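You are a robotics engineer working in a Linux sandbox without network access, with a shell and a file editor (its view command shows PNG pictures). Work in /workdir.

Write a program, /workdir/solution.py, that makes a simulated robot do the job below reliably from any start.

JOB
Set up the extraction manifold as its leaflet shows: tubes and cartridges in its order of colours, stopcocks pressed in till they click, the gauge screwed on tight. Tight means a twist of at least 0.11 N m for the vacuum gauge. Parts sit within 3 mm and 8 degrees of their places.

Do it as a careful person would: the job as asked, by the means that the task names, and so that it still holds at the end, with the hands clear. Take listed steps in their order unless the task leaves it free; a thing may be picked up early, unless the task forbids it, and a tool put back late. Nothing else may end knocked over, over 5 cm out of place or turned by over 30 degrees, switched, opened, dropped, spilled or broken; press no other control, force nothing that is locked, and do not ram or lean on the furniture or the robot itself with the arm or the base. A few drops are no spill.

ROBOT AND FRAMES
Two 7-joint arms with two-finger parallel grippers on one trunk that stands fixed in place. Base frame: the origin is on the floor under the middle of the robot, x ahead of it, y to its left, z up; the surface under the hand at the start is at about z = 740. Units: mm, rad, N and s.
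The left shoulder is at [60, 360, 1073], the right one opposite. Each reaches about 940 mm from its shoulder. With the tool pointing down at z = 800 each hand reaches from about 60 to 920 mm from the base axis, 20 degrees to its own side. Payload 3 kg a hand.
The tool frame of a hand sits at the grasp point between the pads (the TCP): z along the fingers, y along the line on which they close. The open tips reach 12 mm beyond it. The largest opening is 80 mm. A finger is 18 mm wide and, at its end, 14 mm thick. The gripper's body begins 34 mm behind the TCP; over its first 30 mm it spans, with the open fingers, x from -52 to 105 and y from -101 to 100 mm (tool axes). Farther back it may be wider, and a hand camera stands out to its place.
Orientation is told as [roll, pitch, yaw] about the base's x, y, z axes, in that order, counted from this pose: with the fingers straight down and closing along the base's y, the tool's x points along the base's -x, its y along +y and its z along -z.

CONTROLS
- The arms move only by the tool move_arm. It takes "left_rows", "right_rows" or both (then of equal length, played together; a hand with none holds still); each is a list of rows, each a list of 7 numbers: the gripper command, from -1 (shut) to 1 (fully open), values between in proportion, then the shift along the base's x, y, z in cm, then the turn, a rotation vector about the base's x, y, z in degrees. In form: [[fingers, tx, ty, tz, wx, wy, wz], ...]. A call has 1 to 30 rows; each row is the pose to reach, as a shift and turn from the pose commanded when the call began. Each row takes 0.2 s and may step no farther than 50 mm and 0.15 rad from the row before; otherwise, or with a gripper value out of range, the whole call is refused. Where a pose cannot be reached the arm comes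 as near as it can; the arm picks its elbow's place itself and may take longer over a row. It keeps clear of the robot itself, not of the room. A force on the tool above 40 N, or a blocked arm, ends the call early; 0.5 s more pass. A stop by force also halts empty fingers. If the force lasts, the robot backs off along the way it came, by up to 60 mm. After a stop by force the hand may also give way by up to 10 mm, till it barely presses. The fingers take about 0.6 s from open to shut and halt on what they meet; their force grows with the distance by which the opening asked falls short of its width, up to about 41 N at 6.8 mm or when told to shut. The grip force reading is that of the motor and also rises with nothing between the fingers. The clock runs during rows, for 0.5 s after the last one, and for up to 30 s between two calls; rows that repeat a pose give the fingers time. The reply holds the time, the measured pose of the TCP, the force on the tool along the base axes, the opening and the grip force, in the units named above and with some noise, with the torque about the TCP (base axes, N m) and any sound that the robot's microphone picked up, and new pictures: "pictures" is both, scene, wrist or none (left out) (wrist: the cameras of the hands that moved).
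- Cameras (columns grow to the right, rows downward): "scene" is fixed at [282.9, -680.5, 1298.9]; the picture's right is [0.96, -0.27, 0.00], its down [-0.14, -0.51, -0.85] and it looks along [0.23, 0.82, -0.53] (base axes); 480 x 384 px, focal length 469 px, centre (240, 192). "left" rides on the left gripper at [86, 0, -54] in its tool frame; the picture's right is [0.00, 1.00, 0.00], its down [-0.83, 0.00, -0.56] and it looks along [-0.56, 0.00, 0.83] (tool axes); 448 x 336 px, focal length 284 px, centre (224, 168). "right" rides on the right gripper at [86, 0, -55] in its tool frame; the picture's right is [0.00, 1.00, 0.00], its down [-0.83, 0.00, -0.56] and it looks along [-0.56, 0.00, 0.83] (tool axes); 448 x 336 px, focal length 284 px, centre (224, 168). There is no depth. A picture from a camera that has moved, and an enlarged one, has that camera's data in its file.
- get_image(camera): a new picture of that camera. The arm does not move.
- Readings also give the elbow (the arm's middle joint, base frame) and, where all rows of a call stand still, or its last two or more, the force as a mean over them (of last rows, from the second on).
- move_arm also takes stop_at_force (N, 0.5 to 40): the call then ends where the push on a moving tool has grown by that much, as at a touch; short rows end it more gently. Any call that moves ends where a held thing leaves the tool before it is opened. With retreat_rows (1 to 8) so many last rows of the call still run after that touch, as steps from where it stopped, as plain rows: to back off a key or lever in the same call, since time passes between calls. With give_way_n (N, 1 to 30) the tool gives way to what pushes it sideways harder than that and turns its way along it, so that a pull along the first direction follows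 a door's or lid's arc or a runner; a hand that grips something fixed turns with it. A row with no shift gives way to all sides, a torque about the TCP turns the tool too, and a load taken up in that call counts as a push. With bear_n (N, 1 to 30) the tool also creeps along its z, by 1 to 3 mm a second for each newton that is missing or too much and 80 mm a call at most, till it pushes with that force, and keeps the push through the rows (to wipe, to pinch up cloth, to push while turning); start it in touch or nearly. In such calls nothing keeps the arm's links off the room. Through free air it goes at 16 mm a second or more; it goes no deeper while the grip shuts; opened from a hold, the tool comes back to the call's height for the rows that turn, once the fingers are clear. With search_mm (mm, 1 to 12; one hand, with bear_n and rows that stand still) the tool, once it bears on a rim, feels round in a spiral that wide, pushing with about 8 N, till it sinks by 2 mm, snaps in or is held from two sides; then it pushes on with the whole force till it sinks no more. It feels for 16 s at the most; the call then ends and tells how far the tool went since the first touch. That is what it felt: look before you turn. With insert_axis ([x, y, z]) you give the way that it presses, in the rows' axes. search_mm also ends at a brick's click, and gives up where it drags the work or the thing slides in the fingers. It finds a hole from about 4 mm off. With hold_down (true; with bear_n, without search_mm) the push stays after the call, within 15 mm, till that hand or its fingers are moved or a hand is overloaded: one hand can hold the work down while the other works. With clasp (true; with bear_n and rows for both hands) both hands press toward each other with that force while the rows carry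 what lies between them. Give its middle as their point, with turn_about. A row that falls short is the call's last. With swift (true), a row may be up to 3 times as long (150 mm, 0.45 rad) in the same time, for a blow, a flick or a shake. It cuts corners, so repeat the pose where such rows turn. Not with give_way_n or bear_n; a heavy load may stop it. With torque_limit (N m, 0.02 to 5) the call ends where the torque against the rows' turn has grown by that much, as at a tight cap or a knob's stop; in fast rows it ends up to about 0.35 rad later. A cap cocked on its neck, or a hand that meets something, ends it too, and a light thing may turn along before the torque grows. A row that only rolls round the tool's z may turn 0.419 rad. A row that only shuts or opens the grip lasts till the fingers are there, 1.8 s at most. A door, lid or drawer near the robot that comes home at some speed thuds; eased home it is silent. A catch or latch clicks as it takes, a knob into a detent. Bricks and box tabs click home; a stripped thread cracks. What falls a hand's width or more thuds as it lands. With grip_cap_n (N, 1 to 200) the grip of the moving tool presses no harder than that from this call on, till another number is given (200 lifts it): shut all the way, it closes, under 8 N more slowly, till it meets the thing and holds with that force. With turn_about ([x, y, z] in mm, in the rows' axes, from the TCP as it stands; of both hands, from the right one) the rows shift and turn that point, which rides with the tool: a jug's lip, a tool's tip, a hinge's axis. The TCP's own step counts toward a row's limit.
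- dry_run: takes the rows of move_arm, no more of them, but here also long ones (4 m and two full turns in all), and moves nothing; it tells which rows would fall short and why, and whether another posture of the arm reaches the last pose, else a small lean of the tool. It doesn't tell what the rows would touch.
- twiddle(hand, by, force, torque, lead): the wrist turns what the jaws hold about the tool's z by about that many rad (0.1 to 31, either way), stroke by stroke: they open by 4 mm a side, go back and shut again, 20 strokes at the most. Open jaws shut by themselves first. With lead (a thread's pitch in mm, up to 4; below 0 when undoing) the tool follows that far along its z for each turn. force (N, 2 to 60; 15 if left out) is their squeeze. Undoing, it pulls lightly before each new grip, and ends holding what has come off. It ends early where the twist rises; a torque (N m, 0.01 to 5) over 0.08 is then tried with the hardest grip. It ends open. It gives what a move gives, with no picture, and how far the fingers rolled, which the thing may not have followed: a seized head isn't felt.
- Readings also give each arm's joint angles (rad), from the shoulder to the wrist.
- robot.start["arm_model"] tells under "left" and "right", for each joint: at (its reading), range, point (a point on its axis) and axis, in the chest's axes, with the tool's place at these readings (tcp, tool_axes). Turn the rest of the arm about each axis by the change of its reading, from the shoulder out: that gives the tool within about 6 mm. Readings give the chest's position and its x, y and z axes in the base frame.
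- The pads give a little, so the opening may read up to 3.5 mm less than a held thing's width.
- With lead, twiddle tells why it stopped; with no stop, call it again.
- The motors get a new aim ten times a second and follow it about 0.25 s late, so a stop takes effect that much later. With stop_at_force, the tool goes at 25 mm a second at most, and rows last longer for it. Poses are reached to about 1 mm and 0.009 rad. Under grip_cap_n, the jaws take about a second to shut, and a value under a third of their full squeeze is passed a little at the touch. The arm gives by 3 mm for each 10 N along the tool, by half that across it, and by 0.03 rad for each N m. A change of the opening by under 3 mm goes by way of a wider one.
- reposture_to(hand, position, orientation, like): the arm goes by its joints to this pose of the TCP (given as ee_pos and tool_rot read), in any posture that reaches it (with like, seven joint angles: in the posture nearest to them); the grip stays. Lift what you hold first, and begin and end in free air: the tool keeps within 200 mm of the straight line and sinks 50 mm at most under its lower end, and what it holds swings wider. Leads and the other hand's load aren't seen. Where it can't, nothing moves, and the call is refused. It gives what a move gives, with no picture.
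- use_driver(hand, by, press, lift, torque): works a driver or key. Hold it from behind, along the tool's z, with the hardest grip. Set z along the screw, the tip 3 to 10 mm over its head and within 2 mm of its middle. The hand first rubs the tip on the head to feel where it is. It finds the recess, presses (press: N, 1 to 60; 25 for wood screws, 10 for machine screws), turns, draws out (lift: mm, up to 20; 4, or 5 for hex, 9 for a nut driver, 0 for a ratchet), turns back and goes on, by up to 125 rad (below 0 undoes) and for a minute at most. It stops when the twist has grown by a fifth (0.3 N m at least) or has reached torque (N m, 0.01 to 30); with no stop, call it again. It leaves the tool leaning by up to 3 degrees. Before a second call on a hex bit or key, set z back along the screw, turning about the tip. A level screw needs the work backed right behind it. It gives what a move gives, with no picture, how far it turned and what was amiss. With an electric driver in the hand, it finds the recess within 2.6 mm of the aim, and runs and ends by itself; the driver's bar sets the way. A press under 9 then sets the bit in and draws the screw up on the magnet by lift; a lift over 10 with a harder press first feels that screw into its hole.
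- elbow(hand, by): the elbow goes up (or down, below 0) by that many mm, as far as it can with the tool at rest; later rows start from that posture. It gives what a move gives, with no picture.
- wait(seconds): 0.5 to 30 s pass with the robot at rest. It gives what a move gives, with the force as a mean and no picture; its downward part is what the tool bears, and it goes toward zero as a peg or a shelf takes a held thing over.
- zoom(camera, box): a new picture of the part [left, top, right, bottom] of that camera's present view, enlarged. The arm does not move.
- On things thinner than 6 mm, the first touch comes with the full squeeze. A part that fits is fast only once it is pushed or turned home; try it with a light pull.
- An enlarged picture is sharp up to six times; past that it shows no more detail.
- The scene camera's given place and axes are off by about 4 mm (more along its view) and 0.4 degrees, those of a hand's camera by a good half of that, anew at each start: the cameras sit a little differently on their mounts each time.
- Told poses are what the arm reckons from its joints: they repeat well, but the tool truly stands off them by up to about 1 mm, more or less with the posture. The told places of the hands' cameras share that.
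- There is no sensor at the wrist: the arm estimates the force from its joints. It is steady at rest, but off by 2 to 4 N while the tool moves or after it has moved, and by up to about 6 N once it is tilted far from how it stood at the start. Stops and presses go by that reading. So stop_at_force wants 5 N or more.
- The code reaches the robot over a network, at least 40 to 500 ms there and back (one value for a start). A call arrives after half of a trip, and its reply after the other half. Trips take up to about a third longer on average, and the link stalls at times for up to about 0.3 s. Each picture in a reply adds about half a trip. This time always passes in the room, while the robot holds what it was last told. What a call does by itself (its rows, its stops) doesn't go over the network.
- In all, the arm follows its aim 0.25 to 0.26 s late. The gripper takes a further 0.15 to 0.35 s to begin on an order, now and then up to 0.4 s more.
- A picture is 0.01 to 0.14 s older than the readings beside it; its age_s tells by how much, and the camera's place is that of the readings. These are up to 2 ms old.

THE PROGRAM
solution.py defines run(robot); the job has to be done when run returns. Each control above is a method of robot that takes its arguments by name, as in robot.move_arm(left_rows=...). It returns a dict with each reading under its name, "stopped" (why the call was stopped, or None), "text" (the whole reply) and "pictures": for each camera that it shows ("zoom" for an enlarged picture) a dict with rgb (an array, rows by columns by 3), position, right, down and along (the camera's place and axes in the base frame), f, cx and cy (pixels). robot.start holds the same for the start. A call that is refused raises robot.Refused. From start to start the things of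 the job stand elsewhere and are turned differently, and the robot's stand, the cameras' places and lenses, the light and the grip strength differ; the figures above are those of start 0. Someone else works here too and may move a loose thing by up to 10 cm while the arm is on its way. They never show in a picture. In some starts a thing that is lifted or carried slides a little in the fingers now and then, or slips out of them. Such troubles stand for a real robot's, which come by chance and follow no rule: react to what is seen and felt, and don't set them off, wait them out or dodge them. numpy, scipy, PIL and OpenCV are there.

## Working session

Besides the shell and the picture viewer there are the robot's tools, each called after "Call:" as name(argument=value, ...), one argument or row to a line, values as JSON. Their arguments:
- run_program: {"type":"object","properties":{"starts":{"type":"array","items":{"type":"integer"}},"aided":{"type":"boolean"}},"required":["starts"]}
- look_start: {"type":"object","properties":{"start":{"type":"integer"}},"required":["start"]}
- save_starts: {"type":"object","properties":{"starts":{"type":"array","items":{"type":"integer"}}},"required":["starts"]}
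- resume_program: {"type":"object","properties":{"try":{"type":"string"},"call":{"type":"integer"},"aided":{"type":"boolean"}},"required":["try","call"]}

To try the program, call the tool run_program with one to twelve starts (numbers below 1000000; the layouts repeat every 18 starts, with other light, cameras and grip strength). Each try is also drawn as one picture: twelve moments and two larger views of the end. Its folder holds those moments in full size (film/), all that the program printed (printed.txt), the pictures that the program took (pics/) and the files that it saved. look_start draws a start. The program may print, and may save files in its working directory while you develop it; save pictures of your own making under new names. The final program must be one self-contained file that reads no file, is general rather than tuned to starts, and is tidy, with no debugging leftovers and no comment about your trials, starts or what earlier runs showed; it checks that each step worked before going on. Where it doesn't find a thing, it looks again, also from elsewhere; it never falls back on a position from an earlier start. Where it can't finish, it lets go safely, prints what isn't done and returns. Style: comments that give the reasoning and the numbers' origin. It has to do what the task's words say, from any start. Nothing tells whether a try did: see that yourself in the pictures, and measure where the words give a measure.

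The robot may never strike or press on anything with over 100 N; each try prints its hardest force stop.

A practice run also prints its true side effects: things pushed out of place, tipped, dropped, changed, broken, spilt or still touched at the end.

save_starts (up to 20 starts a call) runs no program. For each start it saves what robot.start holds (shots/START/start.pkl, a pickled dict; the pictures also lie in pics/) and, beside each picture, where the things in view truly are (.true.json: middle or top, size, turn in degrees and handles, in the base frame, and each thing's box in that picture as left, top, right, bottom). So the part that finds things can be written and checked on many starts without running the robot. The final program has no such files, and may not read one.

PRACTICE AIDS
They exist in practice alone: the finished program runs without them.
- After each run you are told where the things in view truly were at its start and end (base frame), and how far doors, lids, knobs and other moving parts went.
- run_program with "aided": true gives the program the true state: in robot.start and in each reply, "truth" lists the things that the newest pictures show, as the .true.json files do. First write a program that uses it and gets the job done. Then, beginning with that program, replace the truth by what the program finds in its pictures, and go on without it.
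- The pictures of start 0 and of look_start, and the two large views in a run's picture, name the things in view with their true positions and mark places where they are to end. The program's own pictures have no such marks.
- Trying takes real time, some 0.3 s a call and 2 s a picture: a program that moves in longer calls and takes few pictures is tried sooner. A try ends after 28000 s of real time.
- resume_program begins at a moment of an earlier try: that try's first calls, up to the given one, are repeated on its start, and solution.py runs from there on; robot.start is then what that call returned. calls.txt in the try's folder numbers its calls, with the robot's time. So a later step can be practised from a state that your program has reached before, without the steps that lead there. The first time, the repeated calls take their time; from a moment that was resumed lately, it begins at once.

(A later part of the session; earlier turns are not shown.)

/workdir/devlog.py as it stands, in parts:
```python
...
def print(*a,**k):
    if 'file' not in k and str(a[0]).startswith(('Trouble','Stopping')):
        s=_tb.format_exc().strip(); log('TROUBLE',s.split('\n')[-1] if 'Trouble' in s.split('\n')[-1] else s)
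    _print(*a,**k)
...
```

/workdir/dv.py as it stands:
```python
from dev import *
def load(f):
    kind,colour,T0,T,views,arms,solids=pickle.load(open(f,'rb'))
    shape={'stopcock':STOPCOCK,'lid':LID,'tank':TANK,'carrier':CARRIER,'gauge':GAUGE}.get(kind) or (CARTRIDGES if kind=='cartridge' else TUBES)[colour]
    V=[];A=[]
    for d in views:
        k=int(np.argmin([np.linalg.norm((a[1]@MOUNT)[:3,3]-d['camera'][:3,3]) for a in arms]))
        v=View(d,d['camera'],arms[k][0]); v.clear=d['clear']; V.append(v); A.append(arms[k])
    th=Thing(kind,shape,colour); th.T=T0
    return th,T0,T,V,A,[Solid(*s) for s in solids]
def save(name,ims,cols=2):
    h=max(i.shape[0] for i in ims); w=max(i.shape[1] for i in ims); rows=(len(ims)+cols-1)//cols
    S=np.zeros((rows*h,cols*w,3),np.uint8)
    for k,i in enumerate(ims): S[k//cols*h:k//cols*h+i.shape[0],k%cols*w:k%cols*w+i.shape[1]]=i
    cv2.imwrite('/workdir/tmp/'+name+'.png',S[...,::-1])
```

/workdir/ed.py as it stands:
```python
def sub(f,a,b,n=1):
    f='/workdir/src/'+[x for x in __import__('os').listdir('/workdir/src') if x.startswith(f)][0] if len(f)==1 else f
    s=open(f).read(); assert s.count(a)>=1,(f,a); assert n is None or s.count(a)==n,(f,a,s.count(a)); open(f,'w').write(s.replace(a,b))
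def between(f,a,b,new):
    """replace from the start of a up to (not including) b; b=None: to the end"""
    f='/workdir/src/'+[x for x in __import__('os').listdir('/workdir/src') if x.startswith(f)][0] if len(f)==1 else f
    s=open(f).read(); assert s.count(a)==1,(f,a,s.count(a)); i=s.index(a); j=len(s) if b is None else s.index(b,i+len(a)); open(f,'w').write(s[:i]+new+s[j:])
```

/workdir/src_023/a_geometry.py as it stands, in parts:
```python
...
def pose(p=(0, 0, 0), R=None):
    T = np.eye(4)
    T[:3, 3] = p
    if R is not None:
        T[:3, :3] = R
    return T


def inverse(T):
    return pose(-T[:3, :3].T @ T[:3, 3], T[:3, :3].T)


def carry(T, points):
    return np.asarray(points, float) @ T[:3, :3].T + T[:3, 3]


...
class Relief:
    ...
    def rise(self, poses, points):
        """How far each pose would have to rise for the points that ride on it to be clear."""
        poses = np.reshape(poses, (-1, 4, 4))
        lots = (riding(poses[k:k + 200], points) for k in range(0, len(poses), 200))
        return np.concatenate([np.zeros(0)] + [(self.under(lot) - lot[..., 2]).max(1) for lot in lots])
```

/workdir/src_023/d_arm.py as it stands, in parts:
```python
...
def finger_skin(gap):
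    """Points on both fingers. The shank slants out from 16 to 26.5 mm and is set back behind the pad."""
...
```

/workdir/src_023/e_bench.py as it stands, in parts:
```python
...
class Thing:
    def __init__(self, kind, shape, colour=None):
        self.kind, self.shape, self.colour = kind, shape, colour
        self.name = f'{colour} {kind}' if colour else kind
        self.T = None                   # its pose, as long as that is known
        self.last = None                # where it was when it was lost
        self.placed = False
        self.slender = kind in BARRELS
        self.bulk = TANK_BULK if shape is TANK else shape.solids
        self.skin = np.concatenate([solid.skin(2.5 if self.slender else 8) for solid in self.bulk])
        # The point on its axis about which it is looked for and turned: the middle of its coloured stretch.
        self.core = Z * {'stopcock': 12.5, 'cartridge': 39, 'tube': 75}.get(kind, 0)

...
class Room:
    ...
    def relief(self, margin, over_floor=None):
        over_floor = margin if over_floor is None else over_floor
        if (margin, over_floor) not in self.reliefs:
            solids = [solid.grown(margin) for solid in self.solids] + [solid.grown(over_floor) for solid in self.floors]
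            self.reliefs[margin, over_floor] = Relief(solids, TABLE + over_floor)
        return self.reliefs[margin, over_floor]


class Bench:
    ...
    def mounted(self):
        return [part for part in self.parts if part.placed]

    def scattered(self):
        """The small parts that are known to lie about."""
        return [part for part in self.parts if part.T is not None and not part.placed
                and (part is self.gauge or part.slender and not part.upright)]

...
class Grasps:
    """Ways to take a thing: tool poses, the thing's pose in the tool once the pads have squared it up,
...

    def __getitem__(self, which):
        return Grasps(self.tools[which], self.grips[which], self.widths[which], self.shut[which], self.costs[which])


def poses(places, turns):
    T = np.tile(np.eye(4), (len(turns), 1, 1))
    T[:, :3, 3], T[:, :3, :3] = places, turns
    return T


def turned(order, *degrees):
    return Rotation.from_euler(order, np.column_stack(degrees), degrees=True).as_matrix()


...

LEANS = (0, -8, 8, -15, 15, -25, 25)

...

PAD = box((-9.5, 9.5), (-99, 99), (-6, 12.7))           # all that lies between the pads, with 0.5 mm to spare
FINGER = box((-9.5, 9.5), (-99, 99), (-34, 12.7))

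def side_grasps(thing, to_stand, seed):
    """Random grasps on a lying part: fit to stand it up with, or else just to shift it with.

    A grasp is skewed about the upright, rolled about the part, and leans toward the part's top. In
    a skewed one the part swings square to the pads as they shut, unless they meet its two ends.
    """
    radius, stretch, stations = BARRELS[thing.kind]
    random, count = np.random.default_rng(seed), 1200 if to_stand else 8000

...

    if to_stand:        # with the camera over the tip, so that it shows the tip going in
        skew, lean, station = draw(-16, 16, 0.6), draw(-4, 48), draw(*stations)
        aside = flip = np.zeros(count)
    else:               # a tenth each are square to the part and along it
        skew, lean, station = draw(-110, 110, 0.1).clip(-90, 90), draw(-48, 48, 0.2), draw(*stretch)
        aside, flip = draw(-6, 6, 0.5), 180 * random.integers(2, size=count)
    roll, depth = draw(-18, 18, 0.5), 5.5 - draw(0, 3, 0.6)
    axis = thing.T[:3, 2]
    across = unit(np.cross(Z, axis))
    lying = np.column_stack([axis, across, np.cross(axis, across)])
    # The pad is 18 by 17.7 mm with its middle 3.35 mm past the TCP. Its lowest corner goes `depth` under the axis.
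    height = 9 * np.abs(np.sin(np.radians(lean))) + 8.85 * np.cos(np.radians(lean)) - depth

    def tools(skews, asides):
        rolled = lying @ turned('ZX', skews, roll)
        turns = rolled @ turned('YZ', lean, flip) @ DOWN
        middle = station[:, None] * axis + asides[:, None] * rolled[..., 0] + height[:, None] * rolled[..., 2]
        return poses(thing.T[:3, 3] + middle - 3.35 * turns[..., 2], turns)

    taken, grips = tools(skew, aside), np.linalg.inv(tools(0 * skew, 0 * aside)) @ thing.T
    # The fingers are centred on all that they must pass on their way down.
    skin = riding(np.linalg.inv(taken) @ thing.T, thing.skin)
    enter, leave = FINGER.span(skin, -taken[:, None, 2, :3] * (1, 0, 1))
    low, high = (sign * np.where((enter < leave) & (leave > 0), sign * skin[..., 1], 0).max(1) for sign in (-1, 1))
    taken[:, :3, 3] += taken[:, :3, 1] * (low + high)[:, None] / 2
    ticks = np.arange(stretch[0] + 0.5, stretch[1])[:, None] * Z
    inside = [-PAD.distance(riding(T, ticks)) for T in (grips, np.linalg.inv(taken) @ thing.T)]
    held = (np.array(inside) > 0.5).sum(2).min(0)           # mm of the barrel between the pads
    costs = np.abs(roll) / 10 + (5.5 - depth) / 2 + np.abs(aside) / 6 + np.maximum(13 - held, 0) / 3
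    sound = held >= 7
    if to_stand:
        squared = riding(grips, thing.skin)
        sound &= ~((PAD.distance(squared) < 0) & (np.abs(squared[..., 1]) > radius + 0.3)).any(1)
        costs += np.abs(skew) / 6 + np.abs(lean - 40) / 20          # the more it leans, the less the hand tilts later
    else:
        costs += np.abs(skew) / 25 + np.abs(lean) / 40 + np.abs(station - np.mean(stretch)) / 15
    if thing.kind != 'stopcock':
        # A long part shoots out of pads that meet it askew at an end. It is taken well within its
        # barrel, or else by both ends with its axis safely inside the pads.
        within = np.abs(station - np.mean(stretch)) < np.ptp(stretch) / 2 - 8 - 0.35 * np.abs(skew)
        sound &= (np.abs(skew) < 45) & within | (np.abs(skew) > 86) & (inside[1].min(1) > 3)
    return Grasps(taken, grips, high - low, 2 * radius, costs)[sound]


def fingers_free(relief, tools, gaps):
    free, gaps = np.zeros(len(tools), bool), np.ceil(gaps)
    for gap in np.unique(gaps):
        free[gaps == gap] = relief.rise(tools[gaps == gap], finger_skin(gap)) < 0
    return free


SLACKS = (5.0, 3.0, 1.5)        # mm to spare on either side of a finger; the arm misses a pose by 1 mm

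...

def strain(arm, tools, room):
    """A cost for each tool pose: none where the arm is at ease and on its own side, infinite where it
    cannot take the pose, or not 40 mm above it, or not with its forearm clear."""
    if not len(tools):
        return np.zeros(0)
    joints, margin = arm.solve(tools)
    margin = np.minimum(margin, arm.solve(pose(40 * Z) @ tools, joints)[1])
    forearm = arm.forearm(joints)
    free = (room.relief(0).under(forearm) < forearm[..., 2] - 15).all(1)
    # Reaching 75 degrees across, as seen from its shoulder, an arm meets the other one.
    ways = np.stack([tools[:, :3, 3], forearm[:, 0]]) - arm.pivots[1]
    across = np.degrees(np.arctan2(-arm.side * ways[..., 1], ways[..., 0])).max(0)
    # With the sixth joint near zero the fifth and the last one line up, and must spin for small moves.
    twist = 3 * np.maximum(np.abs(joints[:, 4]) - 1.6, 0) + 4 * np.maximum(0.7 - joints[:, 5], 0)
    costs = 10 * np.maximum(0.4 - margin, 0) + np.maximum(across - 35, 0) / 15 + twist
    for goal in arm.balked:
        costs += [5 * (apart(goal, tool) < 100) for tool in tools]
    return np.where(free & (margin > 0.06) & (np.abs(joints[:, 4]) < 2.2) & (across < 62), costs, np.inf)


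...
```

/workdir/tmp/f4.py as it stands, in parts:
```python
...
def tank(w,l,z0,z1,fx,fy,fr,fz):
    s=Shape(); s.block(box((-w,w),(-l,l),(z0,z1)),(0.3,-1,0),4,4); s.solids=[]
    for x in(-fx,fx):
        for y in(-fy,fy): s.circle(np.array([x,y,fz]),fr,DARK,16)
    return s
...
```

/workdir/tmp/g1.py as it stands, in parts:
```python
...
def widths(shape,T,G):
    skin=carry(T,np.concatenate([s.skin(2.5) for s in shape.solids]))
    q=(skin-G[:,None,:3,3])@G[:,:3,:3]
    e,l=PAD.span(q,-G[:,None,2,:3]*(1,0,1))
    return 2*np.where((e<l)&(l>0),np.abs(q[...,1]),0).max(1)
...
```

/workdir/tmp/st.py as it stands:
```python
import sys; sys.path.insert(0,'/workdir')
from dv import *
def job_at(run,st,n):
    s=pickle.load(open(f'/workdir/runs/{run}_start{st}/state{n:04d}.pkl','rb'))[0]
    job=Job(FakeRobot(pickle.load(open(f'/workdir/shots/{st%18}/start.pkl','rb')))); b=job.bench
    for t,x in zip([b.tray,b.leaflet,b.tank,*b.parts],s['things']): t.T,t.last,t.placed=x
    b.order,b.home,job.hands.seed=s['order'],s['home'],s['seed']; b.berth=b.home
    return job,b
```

```bash
cd /workdir && python - <<'E'
from ed import *
# ---- bench: grasps with refinement
sub('e',"""        self.last = None                # where it was when it was lost
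""","""        self.last = None                # where it was when it was lost
        self.stood = None               # the pose in a hole from which it was last lifted
""")
sub('e',"""    def scattered(self):""","""    def stand_tank(self, T):
        \"\"\"Takes note that the tank, with all that is in it, stands in this pose.\"\"\"
        change = T @ inverse(self.tank.T)
        for thing in (self.tank, *self.mounted()):
            thing.T = change @ thing.T

    def scattered(self):""")
between('e',"LEANS = (0, -8","PAD = box",'''# How a standing thing is held: the TCP's height on it, its width there, the hand's yaws (at 0 the fingers
# close along its y), and how far the hand may lean. The pads stay over a stopcock's handle.
HOLDS = {'carrier': (108, 14, (90, 270), 25), 'lid': (35.5, 14, (0, 180), 25), 'tank': (118, 8, (90, 270), 15),
         'tube': (99, 16, (90, 270), 15), 'stopcock': (25, 14, (90, 270), 8), 'gauge': (33, 40, range(0, 360, 15), 25)}


def top_grasps(thing, x=0.0):
    """Grasps from above on a standing thing, this far from its axis."""
    height, width, yaws, most = HOLDS[thing.kind]
    yaw, lean = np.transpose([(yaw, lean) for yaw in yaws for lean in (0, -8, 8, -15, 15, -25, 25) if abs(lean) <= most])
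    local = poses((x, 0, height), turned('ZY', yaw, lean) @ DOWN)
    return Grasps(thing.T @ local, np.linalg.inv(local), width, width, np.abs(lean) / 10)


''')
between('e',"def side_grasps(","    axis = thing.T[:3, 2]\n    across",'''def side_grasps(thing, to_stand, settings):
    """Grasps on a lying part: fit to stand it up with, or else just to shift it with.

    A grasp is skewed about the upright, leans toward the part's top, has a station along the part and
    goes aside of it, is rolled about it, stays short of the full depth, and may be turned round. In a
    skewed one the part swings square to the pads as they shut, unless they meet its two ends.
    """
    radius, stretch, _ = BARRELS[thing.kind]
    skew, lean, station, aside, roll, short, flip = settings.T
    skew, flip = skew.clip(-90, 90), 180 * (flip > 0)
''')
sub('e',"""    # The pad is 18 by 17.7 mm with its middle 3.35 mm past the TCP. Its lowest corner goes `depth` under the axis.
    height = 9 * np.abs(np.sin(np.radians(lean))) + 8.85 * np.cos(np.radians(lean)) - depth
""","""    # The pad is 18 by 17.7 mm with its middle 3.35 mm past the TCP. Its lowest corner goes 5.5 mm under the axis.
    height = 9 * np.abs(np.sin(np.radians(lean))) + 8.85 * np.cos(np.radians(lean)) - 5.5 + short
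""")
sub('e',"(5.5 - depth) / 2","short / 2")
sub('e',"""    return Grasps(taken, grips, high - low, 2 * radius, costs)[sound]
""","""    return Grasps(taken, grips, high - low, 2 * radius, np.where(sound, costs, np.inf))
""")
between('e',"SLACKS = (5.0","def strain(",'''SLACKS = (5.0, 3.0, 1.5, 0.7)           # mm to spare on either side of a finger; the arm misses a pose by up to 1


def roomy(room, grasps):
    """The grasps, opened as wide as the room allows and costing the more the tighter that is."""
    slacks = np.zeros(len(grasps))
    hopeful = np.flatnonzero(grasps.costs < np.inf)
    hopeful = hopeful[room.relief(SLACKS[-1], 0.8).rise(grasps.tools[hopeful], finger_skin(16)[::7]) < 0]
    hopeful = hopeful[room.relief(4).rise(grasps.tools[hopeful], HAND) < 0]
    for slack in SLACKS:
        left = hopeful[(slacks[hopeful] == 0) & (grasps.widths[hopeful] + 2 * slack <= 80)]
        for share in (1, 0.66, 0.33, 0):            # all along the fingers' way as they shut
            gaps = share * (grasps.widths[left] + 2 * slack) + (1 - share) * grasps.shut[left]
            left = left[fingers_free(room.relief(slack, 0.8), grasps.tools[left], gaps)]
        slacks[left] = slack
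    costs = np.where(slacks > 0, grasps.costs + 7.5 / np.maximum(slacks, SLACKS[-1]), np.inf)
    return Grasps(grasps.tools, grasps.grips, grasps.widths + 2 * slacks, grasps.shut, costs)


def lying_grasps(thing, to_stand, room, seed):
    """Random side grasps. In a tight spot few of them have room, so more are tried near the best of those."""
    _, stretch, stations = BARRELS[thing.kind]
    # For each setting its range, and the share of grasps that leave it at zero.
    if to_stand:        # with the camera over the tip, so that it shows the tip going in
        ranges = (-16, 16, 0.6), (-4, 48, 0), (*stations, 0), (0, 0, 0), (-18, 18, 0.5), (0, 3, 0.6), (0, 0, 0)
    else:               # a tenth each are square to the part and along it
        ranges = (-110, 110, 0.1), (-48, 48, 0.2), (*stretch, 0), (-6, 6, 0.5), (-18, 18, 0.5), (0, 3, 0.6), (-1, 1, 0)
    (low, high, plain), random, size = np.transpose(ranges), np.random.default_rng(seed), (1200 if to_stand else 6000, 7)
    settings = random.uniform(low, high, size) * (random.random(size) >= plain)
    for _ in range(3):
        grasps = roomy(room, side_grasps(thing, to_stand, settings))
        settings = settings[grasps.ranks()]
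        if not len(settings) or grasps.costs.min() < 3.5:
            break
        steps = random.normal(0, (3, 6, 2, 1, 3, 0.7, 0), (1200, 7)) * (random.random((1200, 7)) < 0.6)
        settings = np.r_[settings[:600], np.clip(np.resize(settings[:20], steps.shape) + steps, low, high)]
    return grasps


''')
sub('e',"""    def __getitem__(self, which):
        return Grasps(""","""    def ranks(self):
        \"\"\"The numbers of those that can be made, the cheapest first.\"\"\"
        return np.argsort(self.costs)[:np.isfinite(self.costs).sum()]

    def __getitem__(self, which):
        return Grasps(""")
E
cd tmp && cat > t35.py <<'E'
from st import *
job,b=job_at('023',39,111); h=job.hands
for p in b.scattered()[:-1]:
    room=b.room([p]); out=[]
    for s in (True,False):
        t=time.time(); r=[]
        for seed in range(3):
            g=lying_grasps(p,s,room,seed); r.append((round(float(g.costs.min()),1),len(g.ranks())))
        out+=[r,round((time.time()-t)/3,1)]
    print(p.name,carry(inverse(b.home),p.middle).round(),*out)
E
python t35.py
```

```text
stopcock [-222.  -82.   -0.] [(inf, 0), (inf, 0), (inf, 0)] 0.3 [(4.7, 1261), (4.7, 1202), (4.8, 1273)] 1.4
stopcock [ 134. -348.    1.] [(inf, 0), (inf, 0), (inf, 0)] 0.3 [(6.4, 1383), (5.7, 1275), (6.3, 1345)] 1.5
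stopcock [ -89. -335.    7.] [(5.3, 1345), (5.4, 1374), (5.4, 1364)] 1.0 [(4.7, 1447), (4.8, 1311), (4.6, 1309)] 1.9
stopcock [ -85. -386.    1.] [(inf, 0), (inf, 0), (inf, 0)] 0.2 [(3.5, 936), (3.5, 219), (3.5, 207)] 1.0
red cartridge [  12. -204.   10.] [(7.3, 1395), (7.4, 1390), (7.2, 1435)] 1.5 [(6.7, 1225), (6.8, 1069), (6.7, 905)] 2.4
yellow cartridge [-156. -386.    2.] [(5.4, 1684), (4.8, 1546), (5.3, 1615)] 1.9 [(2.4, 560), (2.4, 554), (2.2, 566)] 1.8
green cartridge [-258. -367.    3.] [(1.9, 859), (1.9, 901), (1.9, 840)] 0.5 [(1.7, 1337), (1.6, 1314), (1.5, 1328)] 1.5
blue cartridge [ 123. -403.    3.] [(1.9, 872), (1.9, 918), (1.9, 860)] 0.6 [(1.7, 925), (1.6, 930), (1.5, 912)] 1.5
```

```bash
cd /workdir && wc -l src/*.py devlog.py sim.py && cat src/e_bench.py src/f_mover.py
```

```text
   173 src/a_geometry.py
   276 src/b_fitting.py
   182 src/c_things.py
   206 src/d_arm.py
   338 src/e_bench.py
    69 src/f_mover.py
   239 src/g_eyes.py
   271 src/h_hands.py
   332 src/i_job.py
   128 devlog.py
    75 sim.py
  2289 total


# --------------------------------------------------------------------------------------------------
# What stands on the bench, and how a hand gets to it
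# --------------------------------------------------------------------------------------------------

# For the parts that may lie on their side: the barrel's radius, the stretch of it that the pads may
# hold, and where along it they should be for the part to be stood up.
BARRELS = {'stopcock': (7.0, (0, 25), (18, 23)), 'cartridge': (7.8, (0, 64), (42, 52)),
           'tube': (8.0, (0, 100), (78, 92))}


class Thing:
    def __init__(self, kind, shape, colour=None):
        self.kind, self.shape, self.colour = kind, shape, colour
        self.name = f'{colour} {kind}' if colour else kind
        self.T = None                   # its pose, as long as that is known
        self.last = None                # where it was when it was lost
        self.stood = None               # the pose in a hole from which it was last lifted
        self.placed = False
        self.slender = kind in BARRELS
        self.bulk = TANK_BULK if shape is TANK else shape.solids
        self.skin = np.concatenate([solid.skin(2.5 if self.slender else 8) for solid in self.bulk])
        # The point on its axis about which it is looked for and turned: the middle of its coloured stretch.
        self.core = Z * {'stopcock': 12.5, 'cartridge': 39, 'tube': 75}.get(kind, 0)

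    @property
    def upright(self):
        return angle(self.T[:3, 2], Z) < 25

    @property
    def middle(self):
        return carry(self.T, self.core)

    def points(self, margin=0.0):
        """Points that enclose it with a margin."""
        return np.concatenate([carry(self.T, self.skin) + margin * way for way in (X, Y, Z, -X, -Y, -Z)])

    def solids(self):
        return [] if self.T is None else [solid.at(self.T) for solid in self.bulk]

    def lose(self):
        if self.T is not None:
            self.T, self.last, self.placed = None, self.middle, False


class Room:
    """The obstacles and the floors under them as they stand at one moment."""

    def __init__(self, solids, floors):
        self.solids, self.floors, self.reliefs = solids, floors, {}

    def relief(self, margin, over_floor=None):
        over_floor = margin if over_floor is None else over_floor
        if (margin, over_floor) not in self.reliefs:
            solids = [solid.grown(margin) for solid in self.solids] + [solid.grown(over_floor) for solid in self.floors]
            self.reliefs[margin, over_floor] = Relief(solids, TABLE + over_floor)
        return self.reliefs[margin, over_floor]


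class Bench:
    def __init__(self):
        self.tray, self.leaflet = Thing('tray', TRAY), Thing('leaflet', LEAFLET)
        self.tank, self.carrier = Thing('tank', TANK), Thing('carrier', CARRIER)
        self.lid, self.gauge = Thing('lid', LID), Thing('gauge', GAUGE)
        self.tubes = [Thing('tube', TUBES[colour], colour) for colour in COLOURS]
        self.stopcocks = [Thing('stopcock', STOPCOCK) for _ in PLACES]
        self.cartridges = [Thing('cartridge', CARTRIDGES[colour], colour) for colour in COLOURS]
        self.parts = [self.carrier, *self.tubes, self.lid, *self.stopcocks, *self.cartridges, self.gauge]
        self.order = None               # the leaflet's colours, from left to right
        self.home = self.berth = None   # the pose in which the tank belongs, and the one that it is bound for

    def room(self, but=(), finished=False):
        """The room without some things; if `finished`, with the whole manifold, and with the tank's way."""
        things = [thing for thing in (self.leaflet, self.tank, *self.parts) if thing not in but]
        solids = self.tray.solids()[5:] + [solid for thing in things for solid in thing.solids()]
        if finished:
            way = [self.berth + share * (self.tank.T - self.berth) for share in (0, 1 / 3, 2 / 3)]
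            solids += [solid.at(self.home) for solid in MANIFOLD_BULK]
            solids += [solid.at(T) for T in way for solid in TANK_BULK if self.berth is not self.home]
        return Room(solids, self.tray.solids()[:5])

    def mounted(self):
        return [part for part in self.parts if part.placed]

    def stand_tank(self, T):
        """Takes note that the tank, with all that is in it, stands in this pose."""
        change = T @ inverse(self.tank.T)
        for thing in (self.tank, *self.mounted()):
            thing.T = change @ thing.T

    def scattered(self):
        """The small parts that are known to lie about."""
        return [part for part in self.parts if part.T is not None and not part.placed
                and (part is self.gauge or part.slender and not part.upright)]

    def ground(self, points):
        """The height of what a part would lie on at these points: table, tray, rim or the closed lid."""
        heights = np.full(np.shape(points)[:-1], TABLE)
        for solid in self.tray.solids()[:5] + self.lid.solids()[:self.lid.placed]:
            enter, leave = solid.span(points * (X + Y), Z)
            heights = np.where(enter < leave, np.maximum(heights, leave), heights)
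        return heights

    def level(self, points, axis=None):
        """Whether the ground is equally high under the points."""
        return np.ptp(self.ground(points), axis=axis) < 1

    def resting(self, part, T):
        """The pose of a lying part once it has sunk and tipped until its middle is as low as the ground allows."""
        rods = [solid for solid in part.bulk if solid.round]
        stations = np.concatenate([solid.T[2, 3] + solid.half[2] * np.linspace(-1, 1, 12) for solid in rods])
        balance = (stations.min() + stations.max()) / 2
        middle, way = carry(T, balance * Z), unit(T[:3, 2] * (X + Y))
        ground = self.ground(middle + np.outer(stations - balance, way))
        ground[ground > self.ground(middle) + 10] = TABLE           # beside the lid, not on it
        slopes = np.radians(np.arange(-40, 40.1, 0.4))
        least = ground + np.repeat([solid.half[0] for solid in rods], 12)
        heights = (least - np.outer(slopes, stations - balance)).max(1)
        k = (heights + 0.01 * np.abs(slopes)).argmin()
        R = about(np.cross(way, Z), np.degrees(slopes[k] - np.arcsin(T[2, 2]))) @ T[:3, :3]
        return pose(np.r_[middle[:2], heights[k]] - balance * R[:, 2], R)

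    def lying_poses(self, part, point):
        """The ways in which a slender part may lie at this point.

        A stopcock rolls till its handle touches, 16 degrees under the level, on either side.
        """
        for yaw, roll in itertools.product(range(0, 360, 10), (74, -74) if part.kind == 'stopcock' else (0,)):
            R = about(Z, yaw) @ about(Y, 90) @ about(Z, roll)
            yield self.resting(part, pose(point - R @ part.core, R))


def from_tank(T, point):
    """How far a hand that reaches down to the point is from the tank, if that stands in this pose."""
    return min(solid.distance(carry(inverse(T), point + 60 * Z)) for solid in TANK_BULK)


def swept(solids, ways, points):
    """For each of the ways, whether solids that go along it run into the points, or come within 8 mm of them."""
    hits = np.zeros(len(ways), bool)
    for solid, margin in itertools.product(solids, (0, 8)):
        enter, leave = solid.grown(margin).span(points[:, None], -ways)
        hits |= ((0 < enter) & (enter < leave) & (enter < 1)).any(0)
    return hits


class Grasps:
    """Ways to take a thing: tool poses, the thing's pose in the tool once the pads have squared it up,
    the widths that the fingers must pass and that they shut on, and a cost for each way."""

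    def __init__(self, tools, grips, widths, shut, costs):
        self.tools, self.grips, self.widths, self.shut, self.costs = (
            tools, grips, *np.broadcast_arrays(widths, shut, costs))

    def __len__(self):
        return len(self.tools)

    def ranks(self):
        """The numbers of those that can be made, the cheapest first."""
        return np.argsort(self.costs)[:np.isfinite(self.costs).sum()]

    def __getitem__(self, which):
        return Grasps(self.tools[which], self.grips[which], self.widths[which], self.shut[which], self.costs[which])


def poses(places, turns):
    T = np.tile(np.eye(4), (len(turns), 1, 1))
    T[:, :3, 3], T[:, :3, :3] = places, turns
    return T


def turned(order, *degrees):
    return Rotation.from_euler(order, np.column_stack(degrees), degrees=True).as_matrix()


def spun(T, step):
    """The pose, turned about its own z in these steps."""
    return T @ poses(0, turned('Z', np.arange(0, 360, step)))


# How a standing thing is held: the TCP's height on it, its width there, the hand's yaws (at 0 the fingers
# close along its y), and how far the hand may lean. The pads stay over a stopcock's handle.
HOLDS = {'carrier': (108, 14, (90, 270), 25), 'lid': (35.5, 14, (0, 180), 25), 'tank': (118, 8, (90, 270), 15),
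         'tube': (99, 16, (90, 270), 15), 'stopcock': (25, 14, (90, 270), 8), 'gauge': (33, 40, range(0, 360, 15), 25)}


def top_grasps(thing, x=0.0):
    """Grasps from above on a standing thing, this far from its axis."""
    height, width, yaws, most = HOLDS[thing.kind]
    yaw, lean = np.transpose([(yaw, lean) for yaw in yaws for lean in (0, -8, 8, -15, 15, -25, 25) if abs(lean) <= most])
    local = poses((x, 0, height), turned('ZY', yaw, lean) @ DOWN)
    return Grasps(thing.T @ local, np.linalg.inv(local), width, width, np.abs(lean) / 10)


PAD = box((-9.5, 9.5), (-99, 99), (-6, 12.7))           # all that lies between the pads, with 0.5 mm to spare
FINGER = box((-9.5, 9.5), (-99, 99), (-34, 12.7))


def side_grasps(thing, to_stand, settings):
    """Grasps on a lying part: fit to stand it up with, or else just to shift it with.

    A grasp is skewed about the upright, leans toward the part's top, has a station along the part and
    goes aside of it, is rolled about it, stays short of the full depth, and may be turned round. In a
    skewed one the part swings square to the pads as they shut, unless they meet its two ends.
    """
    radius, stretch, _ = BARRELS[thing.kind]
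    skew, lean, station, aside, roll, short, flip = settings.T
    skew, flip = skew.clip(-90, 90), 180 * (flip > 0)
    axis = thing.T[:3, 2]
    across = unit(np.cross(Z, axis))
    lying = np.column_stack([axis, across, np.cross(axis, across)])
    # The pad is 18 by 17.7 mm with its middle 3.35 mm past the TCP. Its lowest corner goes 5.5 mm under the axis.
    height = 9 * np.abs(np.sin(np.radians(lean))) + 8.85 * np.cos(np.radians(lean)) - 5.5 + short

    def tools(skews, asides):
        rolled = lying @ turned('ZX', skews, roll)
        turns = rolled @ turned('YZ', lean, flip) @ DOWN
        middle = station[:, None] * axis + asides[:, None] * rolled[..., 0] + height[:, None] * rolled[..., 2]
        return poses(thing.T[:3, 3] + middle - 3.35 * turns[..., 2], turns)

    taken, grips = tools(skew, aside), np.linalg.inv(tools(0 * skew, 0 * aside)) @ thing.T
    # The fingers are centred on all that they must pass on their way down.
    skin = riding(np.linalg.inv(taken) @ thing.T, thing.skin)
    enter, leave = FINGER.span(skin, -taken[:, None, 2, :3] * (1, 0, 1))
    low, high = (sign * np.where((enter < leave) & (leave > 0), sign * skin[..., 1], 0).max(1) for sign in (-1, 1))
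    taken[:, :3, 3] += taken[:, :3, 1] * (low + high)[:, None] / 2
    ticks = np.arange(stretch[0] + 0.5, stretch[1])[:, None] * Z
    inside = [-PAD.distance(riding(T, ticks)) for T in (grips, np.linalg.inv(taken) @ thing.T)]
    held = (np.array(inside) > 0.5).sum(2).min(0)           # mm of the barrel between the pads
    costs = np.abs(roll) / 10 + short / 2 + np.abs(aside) / 6 + np.maximum(13 - held, 0) / 3
    sound = held >= 7
    if to_stand:
        squared = riding(grips, thing.skin)
        sound &= ~((PAD.distance(squared) < 0) & (np.abs(squared[..., 1]) > radius + 0.3)).any(1)
        costs += np.abs(skew) / 6 + np.abs(lean - 40) / 20          # the more it leans, the less the hand tilts later
    else:
        costs += np.abs(skew) / 25 + np.abs(lean) / 40 + np.abs(station - np.mean(stretch)) / 15
    if thing.kind != 'stopcock':
        # A long part shoots out of pads that meet it askew at an end. It is taken well within its
        # barrel, or else by both ends with its axis safely inside the pads.
        within = np.abs(station - np.mean(stretch)) < np.ptp(stretch) / 2 - 8 - 0.35 * np.abs(skew)
        sound &= (np.abs(skew) < 45) & within | (np.abs(skew) > 86) & (inside[1].min(1) > 3)
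    return Grasps(taken, grips, high - low, 2 * radius, np.where(sound, costs, np.inf))


def fingers_free(relief, tools, gaps):
    free, gaps = np.zeros(len(tools), bool), np.ceil(gaps)
    for gap in np.unique(gaps):
        free[gaps == gap] = relief.rise(tools[gaps == gap], finger_skin(gap)) < 0
    return free


SLACKS = (5.0, 3.0, 1.5, 0.7)           # mm to spare on either side of a finger; the arm misses a pose by up to 1


def roomy(room, grasps):
    """The grasps, opened as wide as the room allows and costing the more the tighter that is."""
    slacks = np.zeros(len(grasps))
    hopeful = np.flatnonzero(grasps.costs < np.inf)
    hopeful = hopeful[room.relief(SLACKS[-1], 0.8).rise(grasps.tools[hopeful], finger_skin(16)[::7]) < 0]
    hopeful = hopeful[room.relief(4).rise(grasps.tools[hopeful], HAND) < 0]
    for slack in SLACKS:
        left = hopeful[(slacks[hopeful] == 0) & (grasps.widths[hopeful] + 2 * slack <= 80)]
        for share in (1, 0.66, 0.33, 0):            # all along the fingers' way as they shut
            gaps = share * (grasps.widths[left] + 2 * slack) + (1 - share) * grasps.shut[left]
            left = left[fingers_free(room.relief(slack, 0.8), grasps.tools[left], gaps)]
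        slacks[left] = slack
    costs = np.where(slacks > 0, grasps.costs + 7.5 / np.maximum(slacks, SLACKS[-1]), np.inf)
    return Grasps(grasps.tools, grasps.grips, grasps.widths + 2 * slacks, grasps.shut, costs)


def lying_grasps(thing, to_stand, room, seed):
    """Random side grasps. In a tight spot few of them have room, so more are tried near the best of those."""
    _, stretch, stations = BARRELS[thing.kind]
    # For each setting its range, and the share of grasps that leave it at zero.
    if to_stand:        # with the camera over the tip, so that it shows the tip going in
        ranges = (-16, 16, 0.6), (-4, 48, 0), (*stations, 0), (0, 0, 0), (-18, 18, 0.5), (0, 3, 0.6), (0, 0, 0)
    else:               # a tenth each are square to the part and along it
        ranges = (-110, 110, 0.1), (-48, 48, 0.2), (*stretch, 0), (-6, 6, 0.5), (-18, 18, 0.5), (0, 3, 0.6), (-1, 1, 0)
    (low, high, plain), random, size = np.transpose(ranges), np.random.default_rng(seed), (1200 if to_stand else 6000, 7)
    settings = random.uniform(low, high, size) * (random.random(size) >= plain)
    for _ in range(3):
        grasps = roomy(room, side_grasps(thing, to_stand, settings))
        settings = settings[grasps.ranks()]
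        if not len(settings) or grasps.costs.min() < 3.5:
            break
        steps = random.normal(0, (3, 6, 2, 1, 3, 0.7, 0), (1200, 7)) * (random.random((1200, 7)) < 0.6)
        settings = np.r_[settings[:600], np.clip(np.resize(settings[:20], steps.shape) + steps, low, high)]
    return grasps


def strain(arm, tools, room):
    """A cost for each tool pose: none where the arm is at ease and on its own side, infinite where it
    cannot take the pose, or not 40 mm above it, or not with its forearm clear."""
    if not len(tools):
        return np.zeros(0)
    joints, margin = arm.solve(tools)
    margin = np.minimum(margin, arm.solve(pose(40 * Z) @ tools, joints)[1])
    forearm = arm.forearm(joints)
    free = (room.relief(0).under(forearm) < forearm[..., 2] - 15).all(1)
    # Reaching 75 degrees across, as seen from its shoulder, an arm meets the other one.
    ways = np.stack([tools[:, :3, 3], forearm[:, 0]]) - arm.pivots[1]
    across = np.degrees(np.arctan2(-arm.side * ways[..., 1], ways[..., 0])).max(0)
    # With the sixth joint near zero the fifth and the last one line up, and must spin for small moves.
    twist = 3 * np.maximum(np.abs(joints[:, 4]) - 1.6, 0) + 4 * np.maximum(0.7 - joints[:, 5], 0)
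    costs = 10 * np.maximum(0.4 - margin, 0) + np.maximum(across - 35, 0) / 15 + twist
    for goal in arm.balked:
        costs += [5 * (apart(goal, tool) < 100) for tool in tools]
    return np.where(free & (margin > 0.06) & (np.abs(joints[:, 4]) < 2.2) & (across < 62), costs, np.inf)


def route(arm, goal, relief, points):
    """Tool poses that lead up, across and down to the goal, no higher than the relief demands.

    The tool turns as it would if the joints went straight to their goal, so that none runs into its
    end. If the arm cannot do that along a straight line, the tool also bends its way as they would
    have it. Returns None if the arm cannot follow either.
    """
    end = arm.solve([goal])[0][0]
    way = goal[:3, 3] - arm.tool[:3, 3]
    count = 4 * int(max(np.linalg.norm(way) / 44, np.abs(end - arm.joints)[[0, 4, 5, 6]].sum() / 0.2) + 1)
    shares = np.linspace(0, 1, count + 1)[:, None]
    joints = arm.joints + shares * (end - arm.joints)
    bent = arm.kinematics(joints)[0]
    straight = poses(arm.tool[:3, 3] + shares * way, bent[:, :3, :3])
    if arm.off(pose(arm.tool[:3, 3], goal[:3, :3])) < 60:
        turn = rotvec(goal[:3, :3] @ arm.tool[:3, :3].T)
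        straight[:, :3, :3] = Rotation.from_rotvec(shares * turn).as_matrix() @ arm.tool[:3, :3]
    for path in (straight, bent):
        path[0], path[-1] = arm.tool, goal
        rise = relief.rise(path, points)
        needed = maximum_filter1d(np.where(rise > 0, path[:, 2, 3] + rise, 0), 9)       # every fourth pose is a row
        heights = np.maximum(path[:, 2, 3], needed)
        path[:, 2, 3] = np.minimum(np.maximum.accumulate(heights), np.maximum.accumulate(heights[::-1])[::-1])
        if (arm.solve(path[4::4], joints[4::4])[1] > 0.01).all():
            return [*path[::4], goal]
    return None


# --------------------------------------------------------------------------------------------------
# Getting about: one arm works at a time, and the other one waits at its own side
# --------------------------------------------------------------------------------------------------

HIGH = 1130.0           # a tool at this height is clear of everything; the leaflet reaches to 1005


class Mover:
    def __init__(self, robot, bench):
        self.bench, self.arms, self.parked = bench, (Arm(robot, 'left'), Arm(robot, 'right')), set()

    def glide(self, arm, goal, opening=None):
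        """Takes the tool to a pose, from above and with 12 mm to spare on the way. Returns whether it got there."""
        points = [HAND, finger_skin(arm.gap), finger_skin(opening or arm.gap)]
        points = np.concatenate(points + ([carry(arm.grip, arm.load.skin)] if arm.load else []))
        path = route(arm, goal, self.bench.room([arm.load]).relief(12), points)
        if path and arm.move(*path, opening=opening):
            raise Trouble(f'the {arm.name} hand was stopped on its way: {arm.reply["stopped"]}')
        return arm.off(goal) < 8

    def retire(self, arm):
        """Takes the tool to its waiting place; if the joints are wound up for that, then by a swing in free air."""
        waiting = pose((330, 560 * arm.side, HIGH), DOWN)
        if not self.glide(arm, waiting):
            arm.move(pose((*arm.tool[:2, 3], max(arm.tool[2, 3], HIGH)), arm.tool[:3, :3]))
            arm.swing(waiting, arm.solve([waiting])[0][0])

    def go(self, arm, goal, opening=None):
        if not self.glide(arm, goal, opening):
            self.retire(arm)
            if not self.glide(arm, goal, opening):
                arm.balked.append(goal)
                raise Trouble(f'the {arm.name} hand cannot get where it should')

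    def park(self, arm):
        if arm not in self.parked:
            self.retire(arm)
            self.parked.add(arm)

    def travel(self, arm, goal, opening=None):
        for other in self.arms:
            if other is not arm:
                self.park(other)
        self.parked.discard(arm)
        self.go(arm, goal, opening)

    def handiest(self, tools, room):
        """The arm that takes one of these tool poses most easily, and that pose."""
        costs = np.array([strain(arm, tools, room) + [arm.off(tool) / 200 for tool in tools] for arm in self.arms])
        if not np.isfinite(costs).any():
            raise Trouble('no hand can get there')
        which, k = np.unravel_index(costs.argmin(), costs.shape)
        return self.arms[which], tools[k]

    def vantage(self, point, distance, way=-Z):
        """Takes a camera to look at a point along that way, or leaning forward from it. Returns its arm."""
        room, points = self.bench.room(), np.concatenate([HAND, finger_skin(80)])
        for lean in (0, 0.25, 0.5):
            along = unit(way + lean * X)
            tools = spun(pose(point - distance * along, axes(along, Y)), 30) @ inverse(MOUNT)
            try:
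                arm, tool = self.handiest(tools[room.relief(20).rise(tools, points) < 0], room)
            except Trouble:
                continue
            self.travel(arm, tool)
            return arm
        raise Trouble('no hand can get there to look')
```

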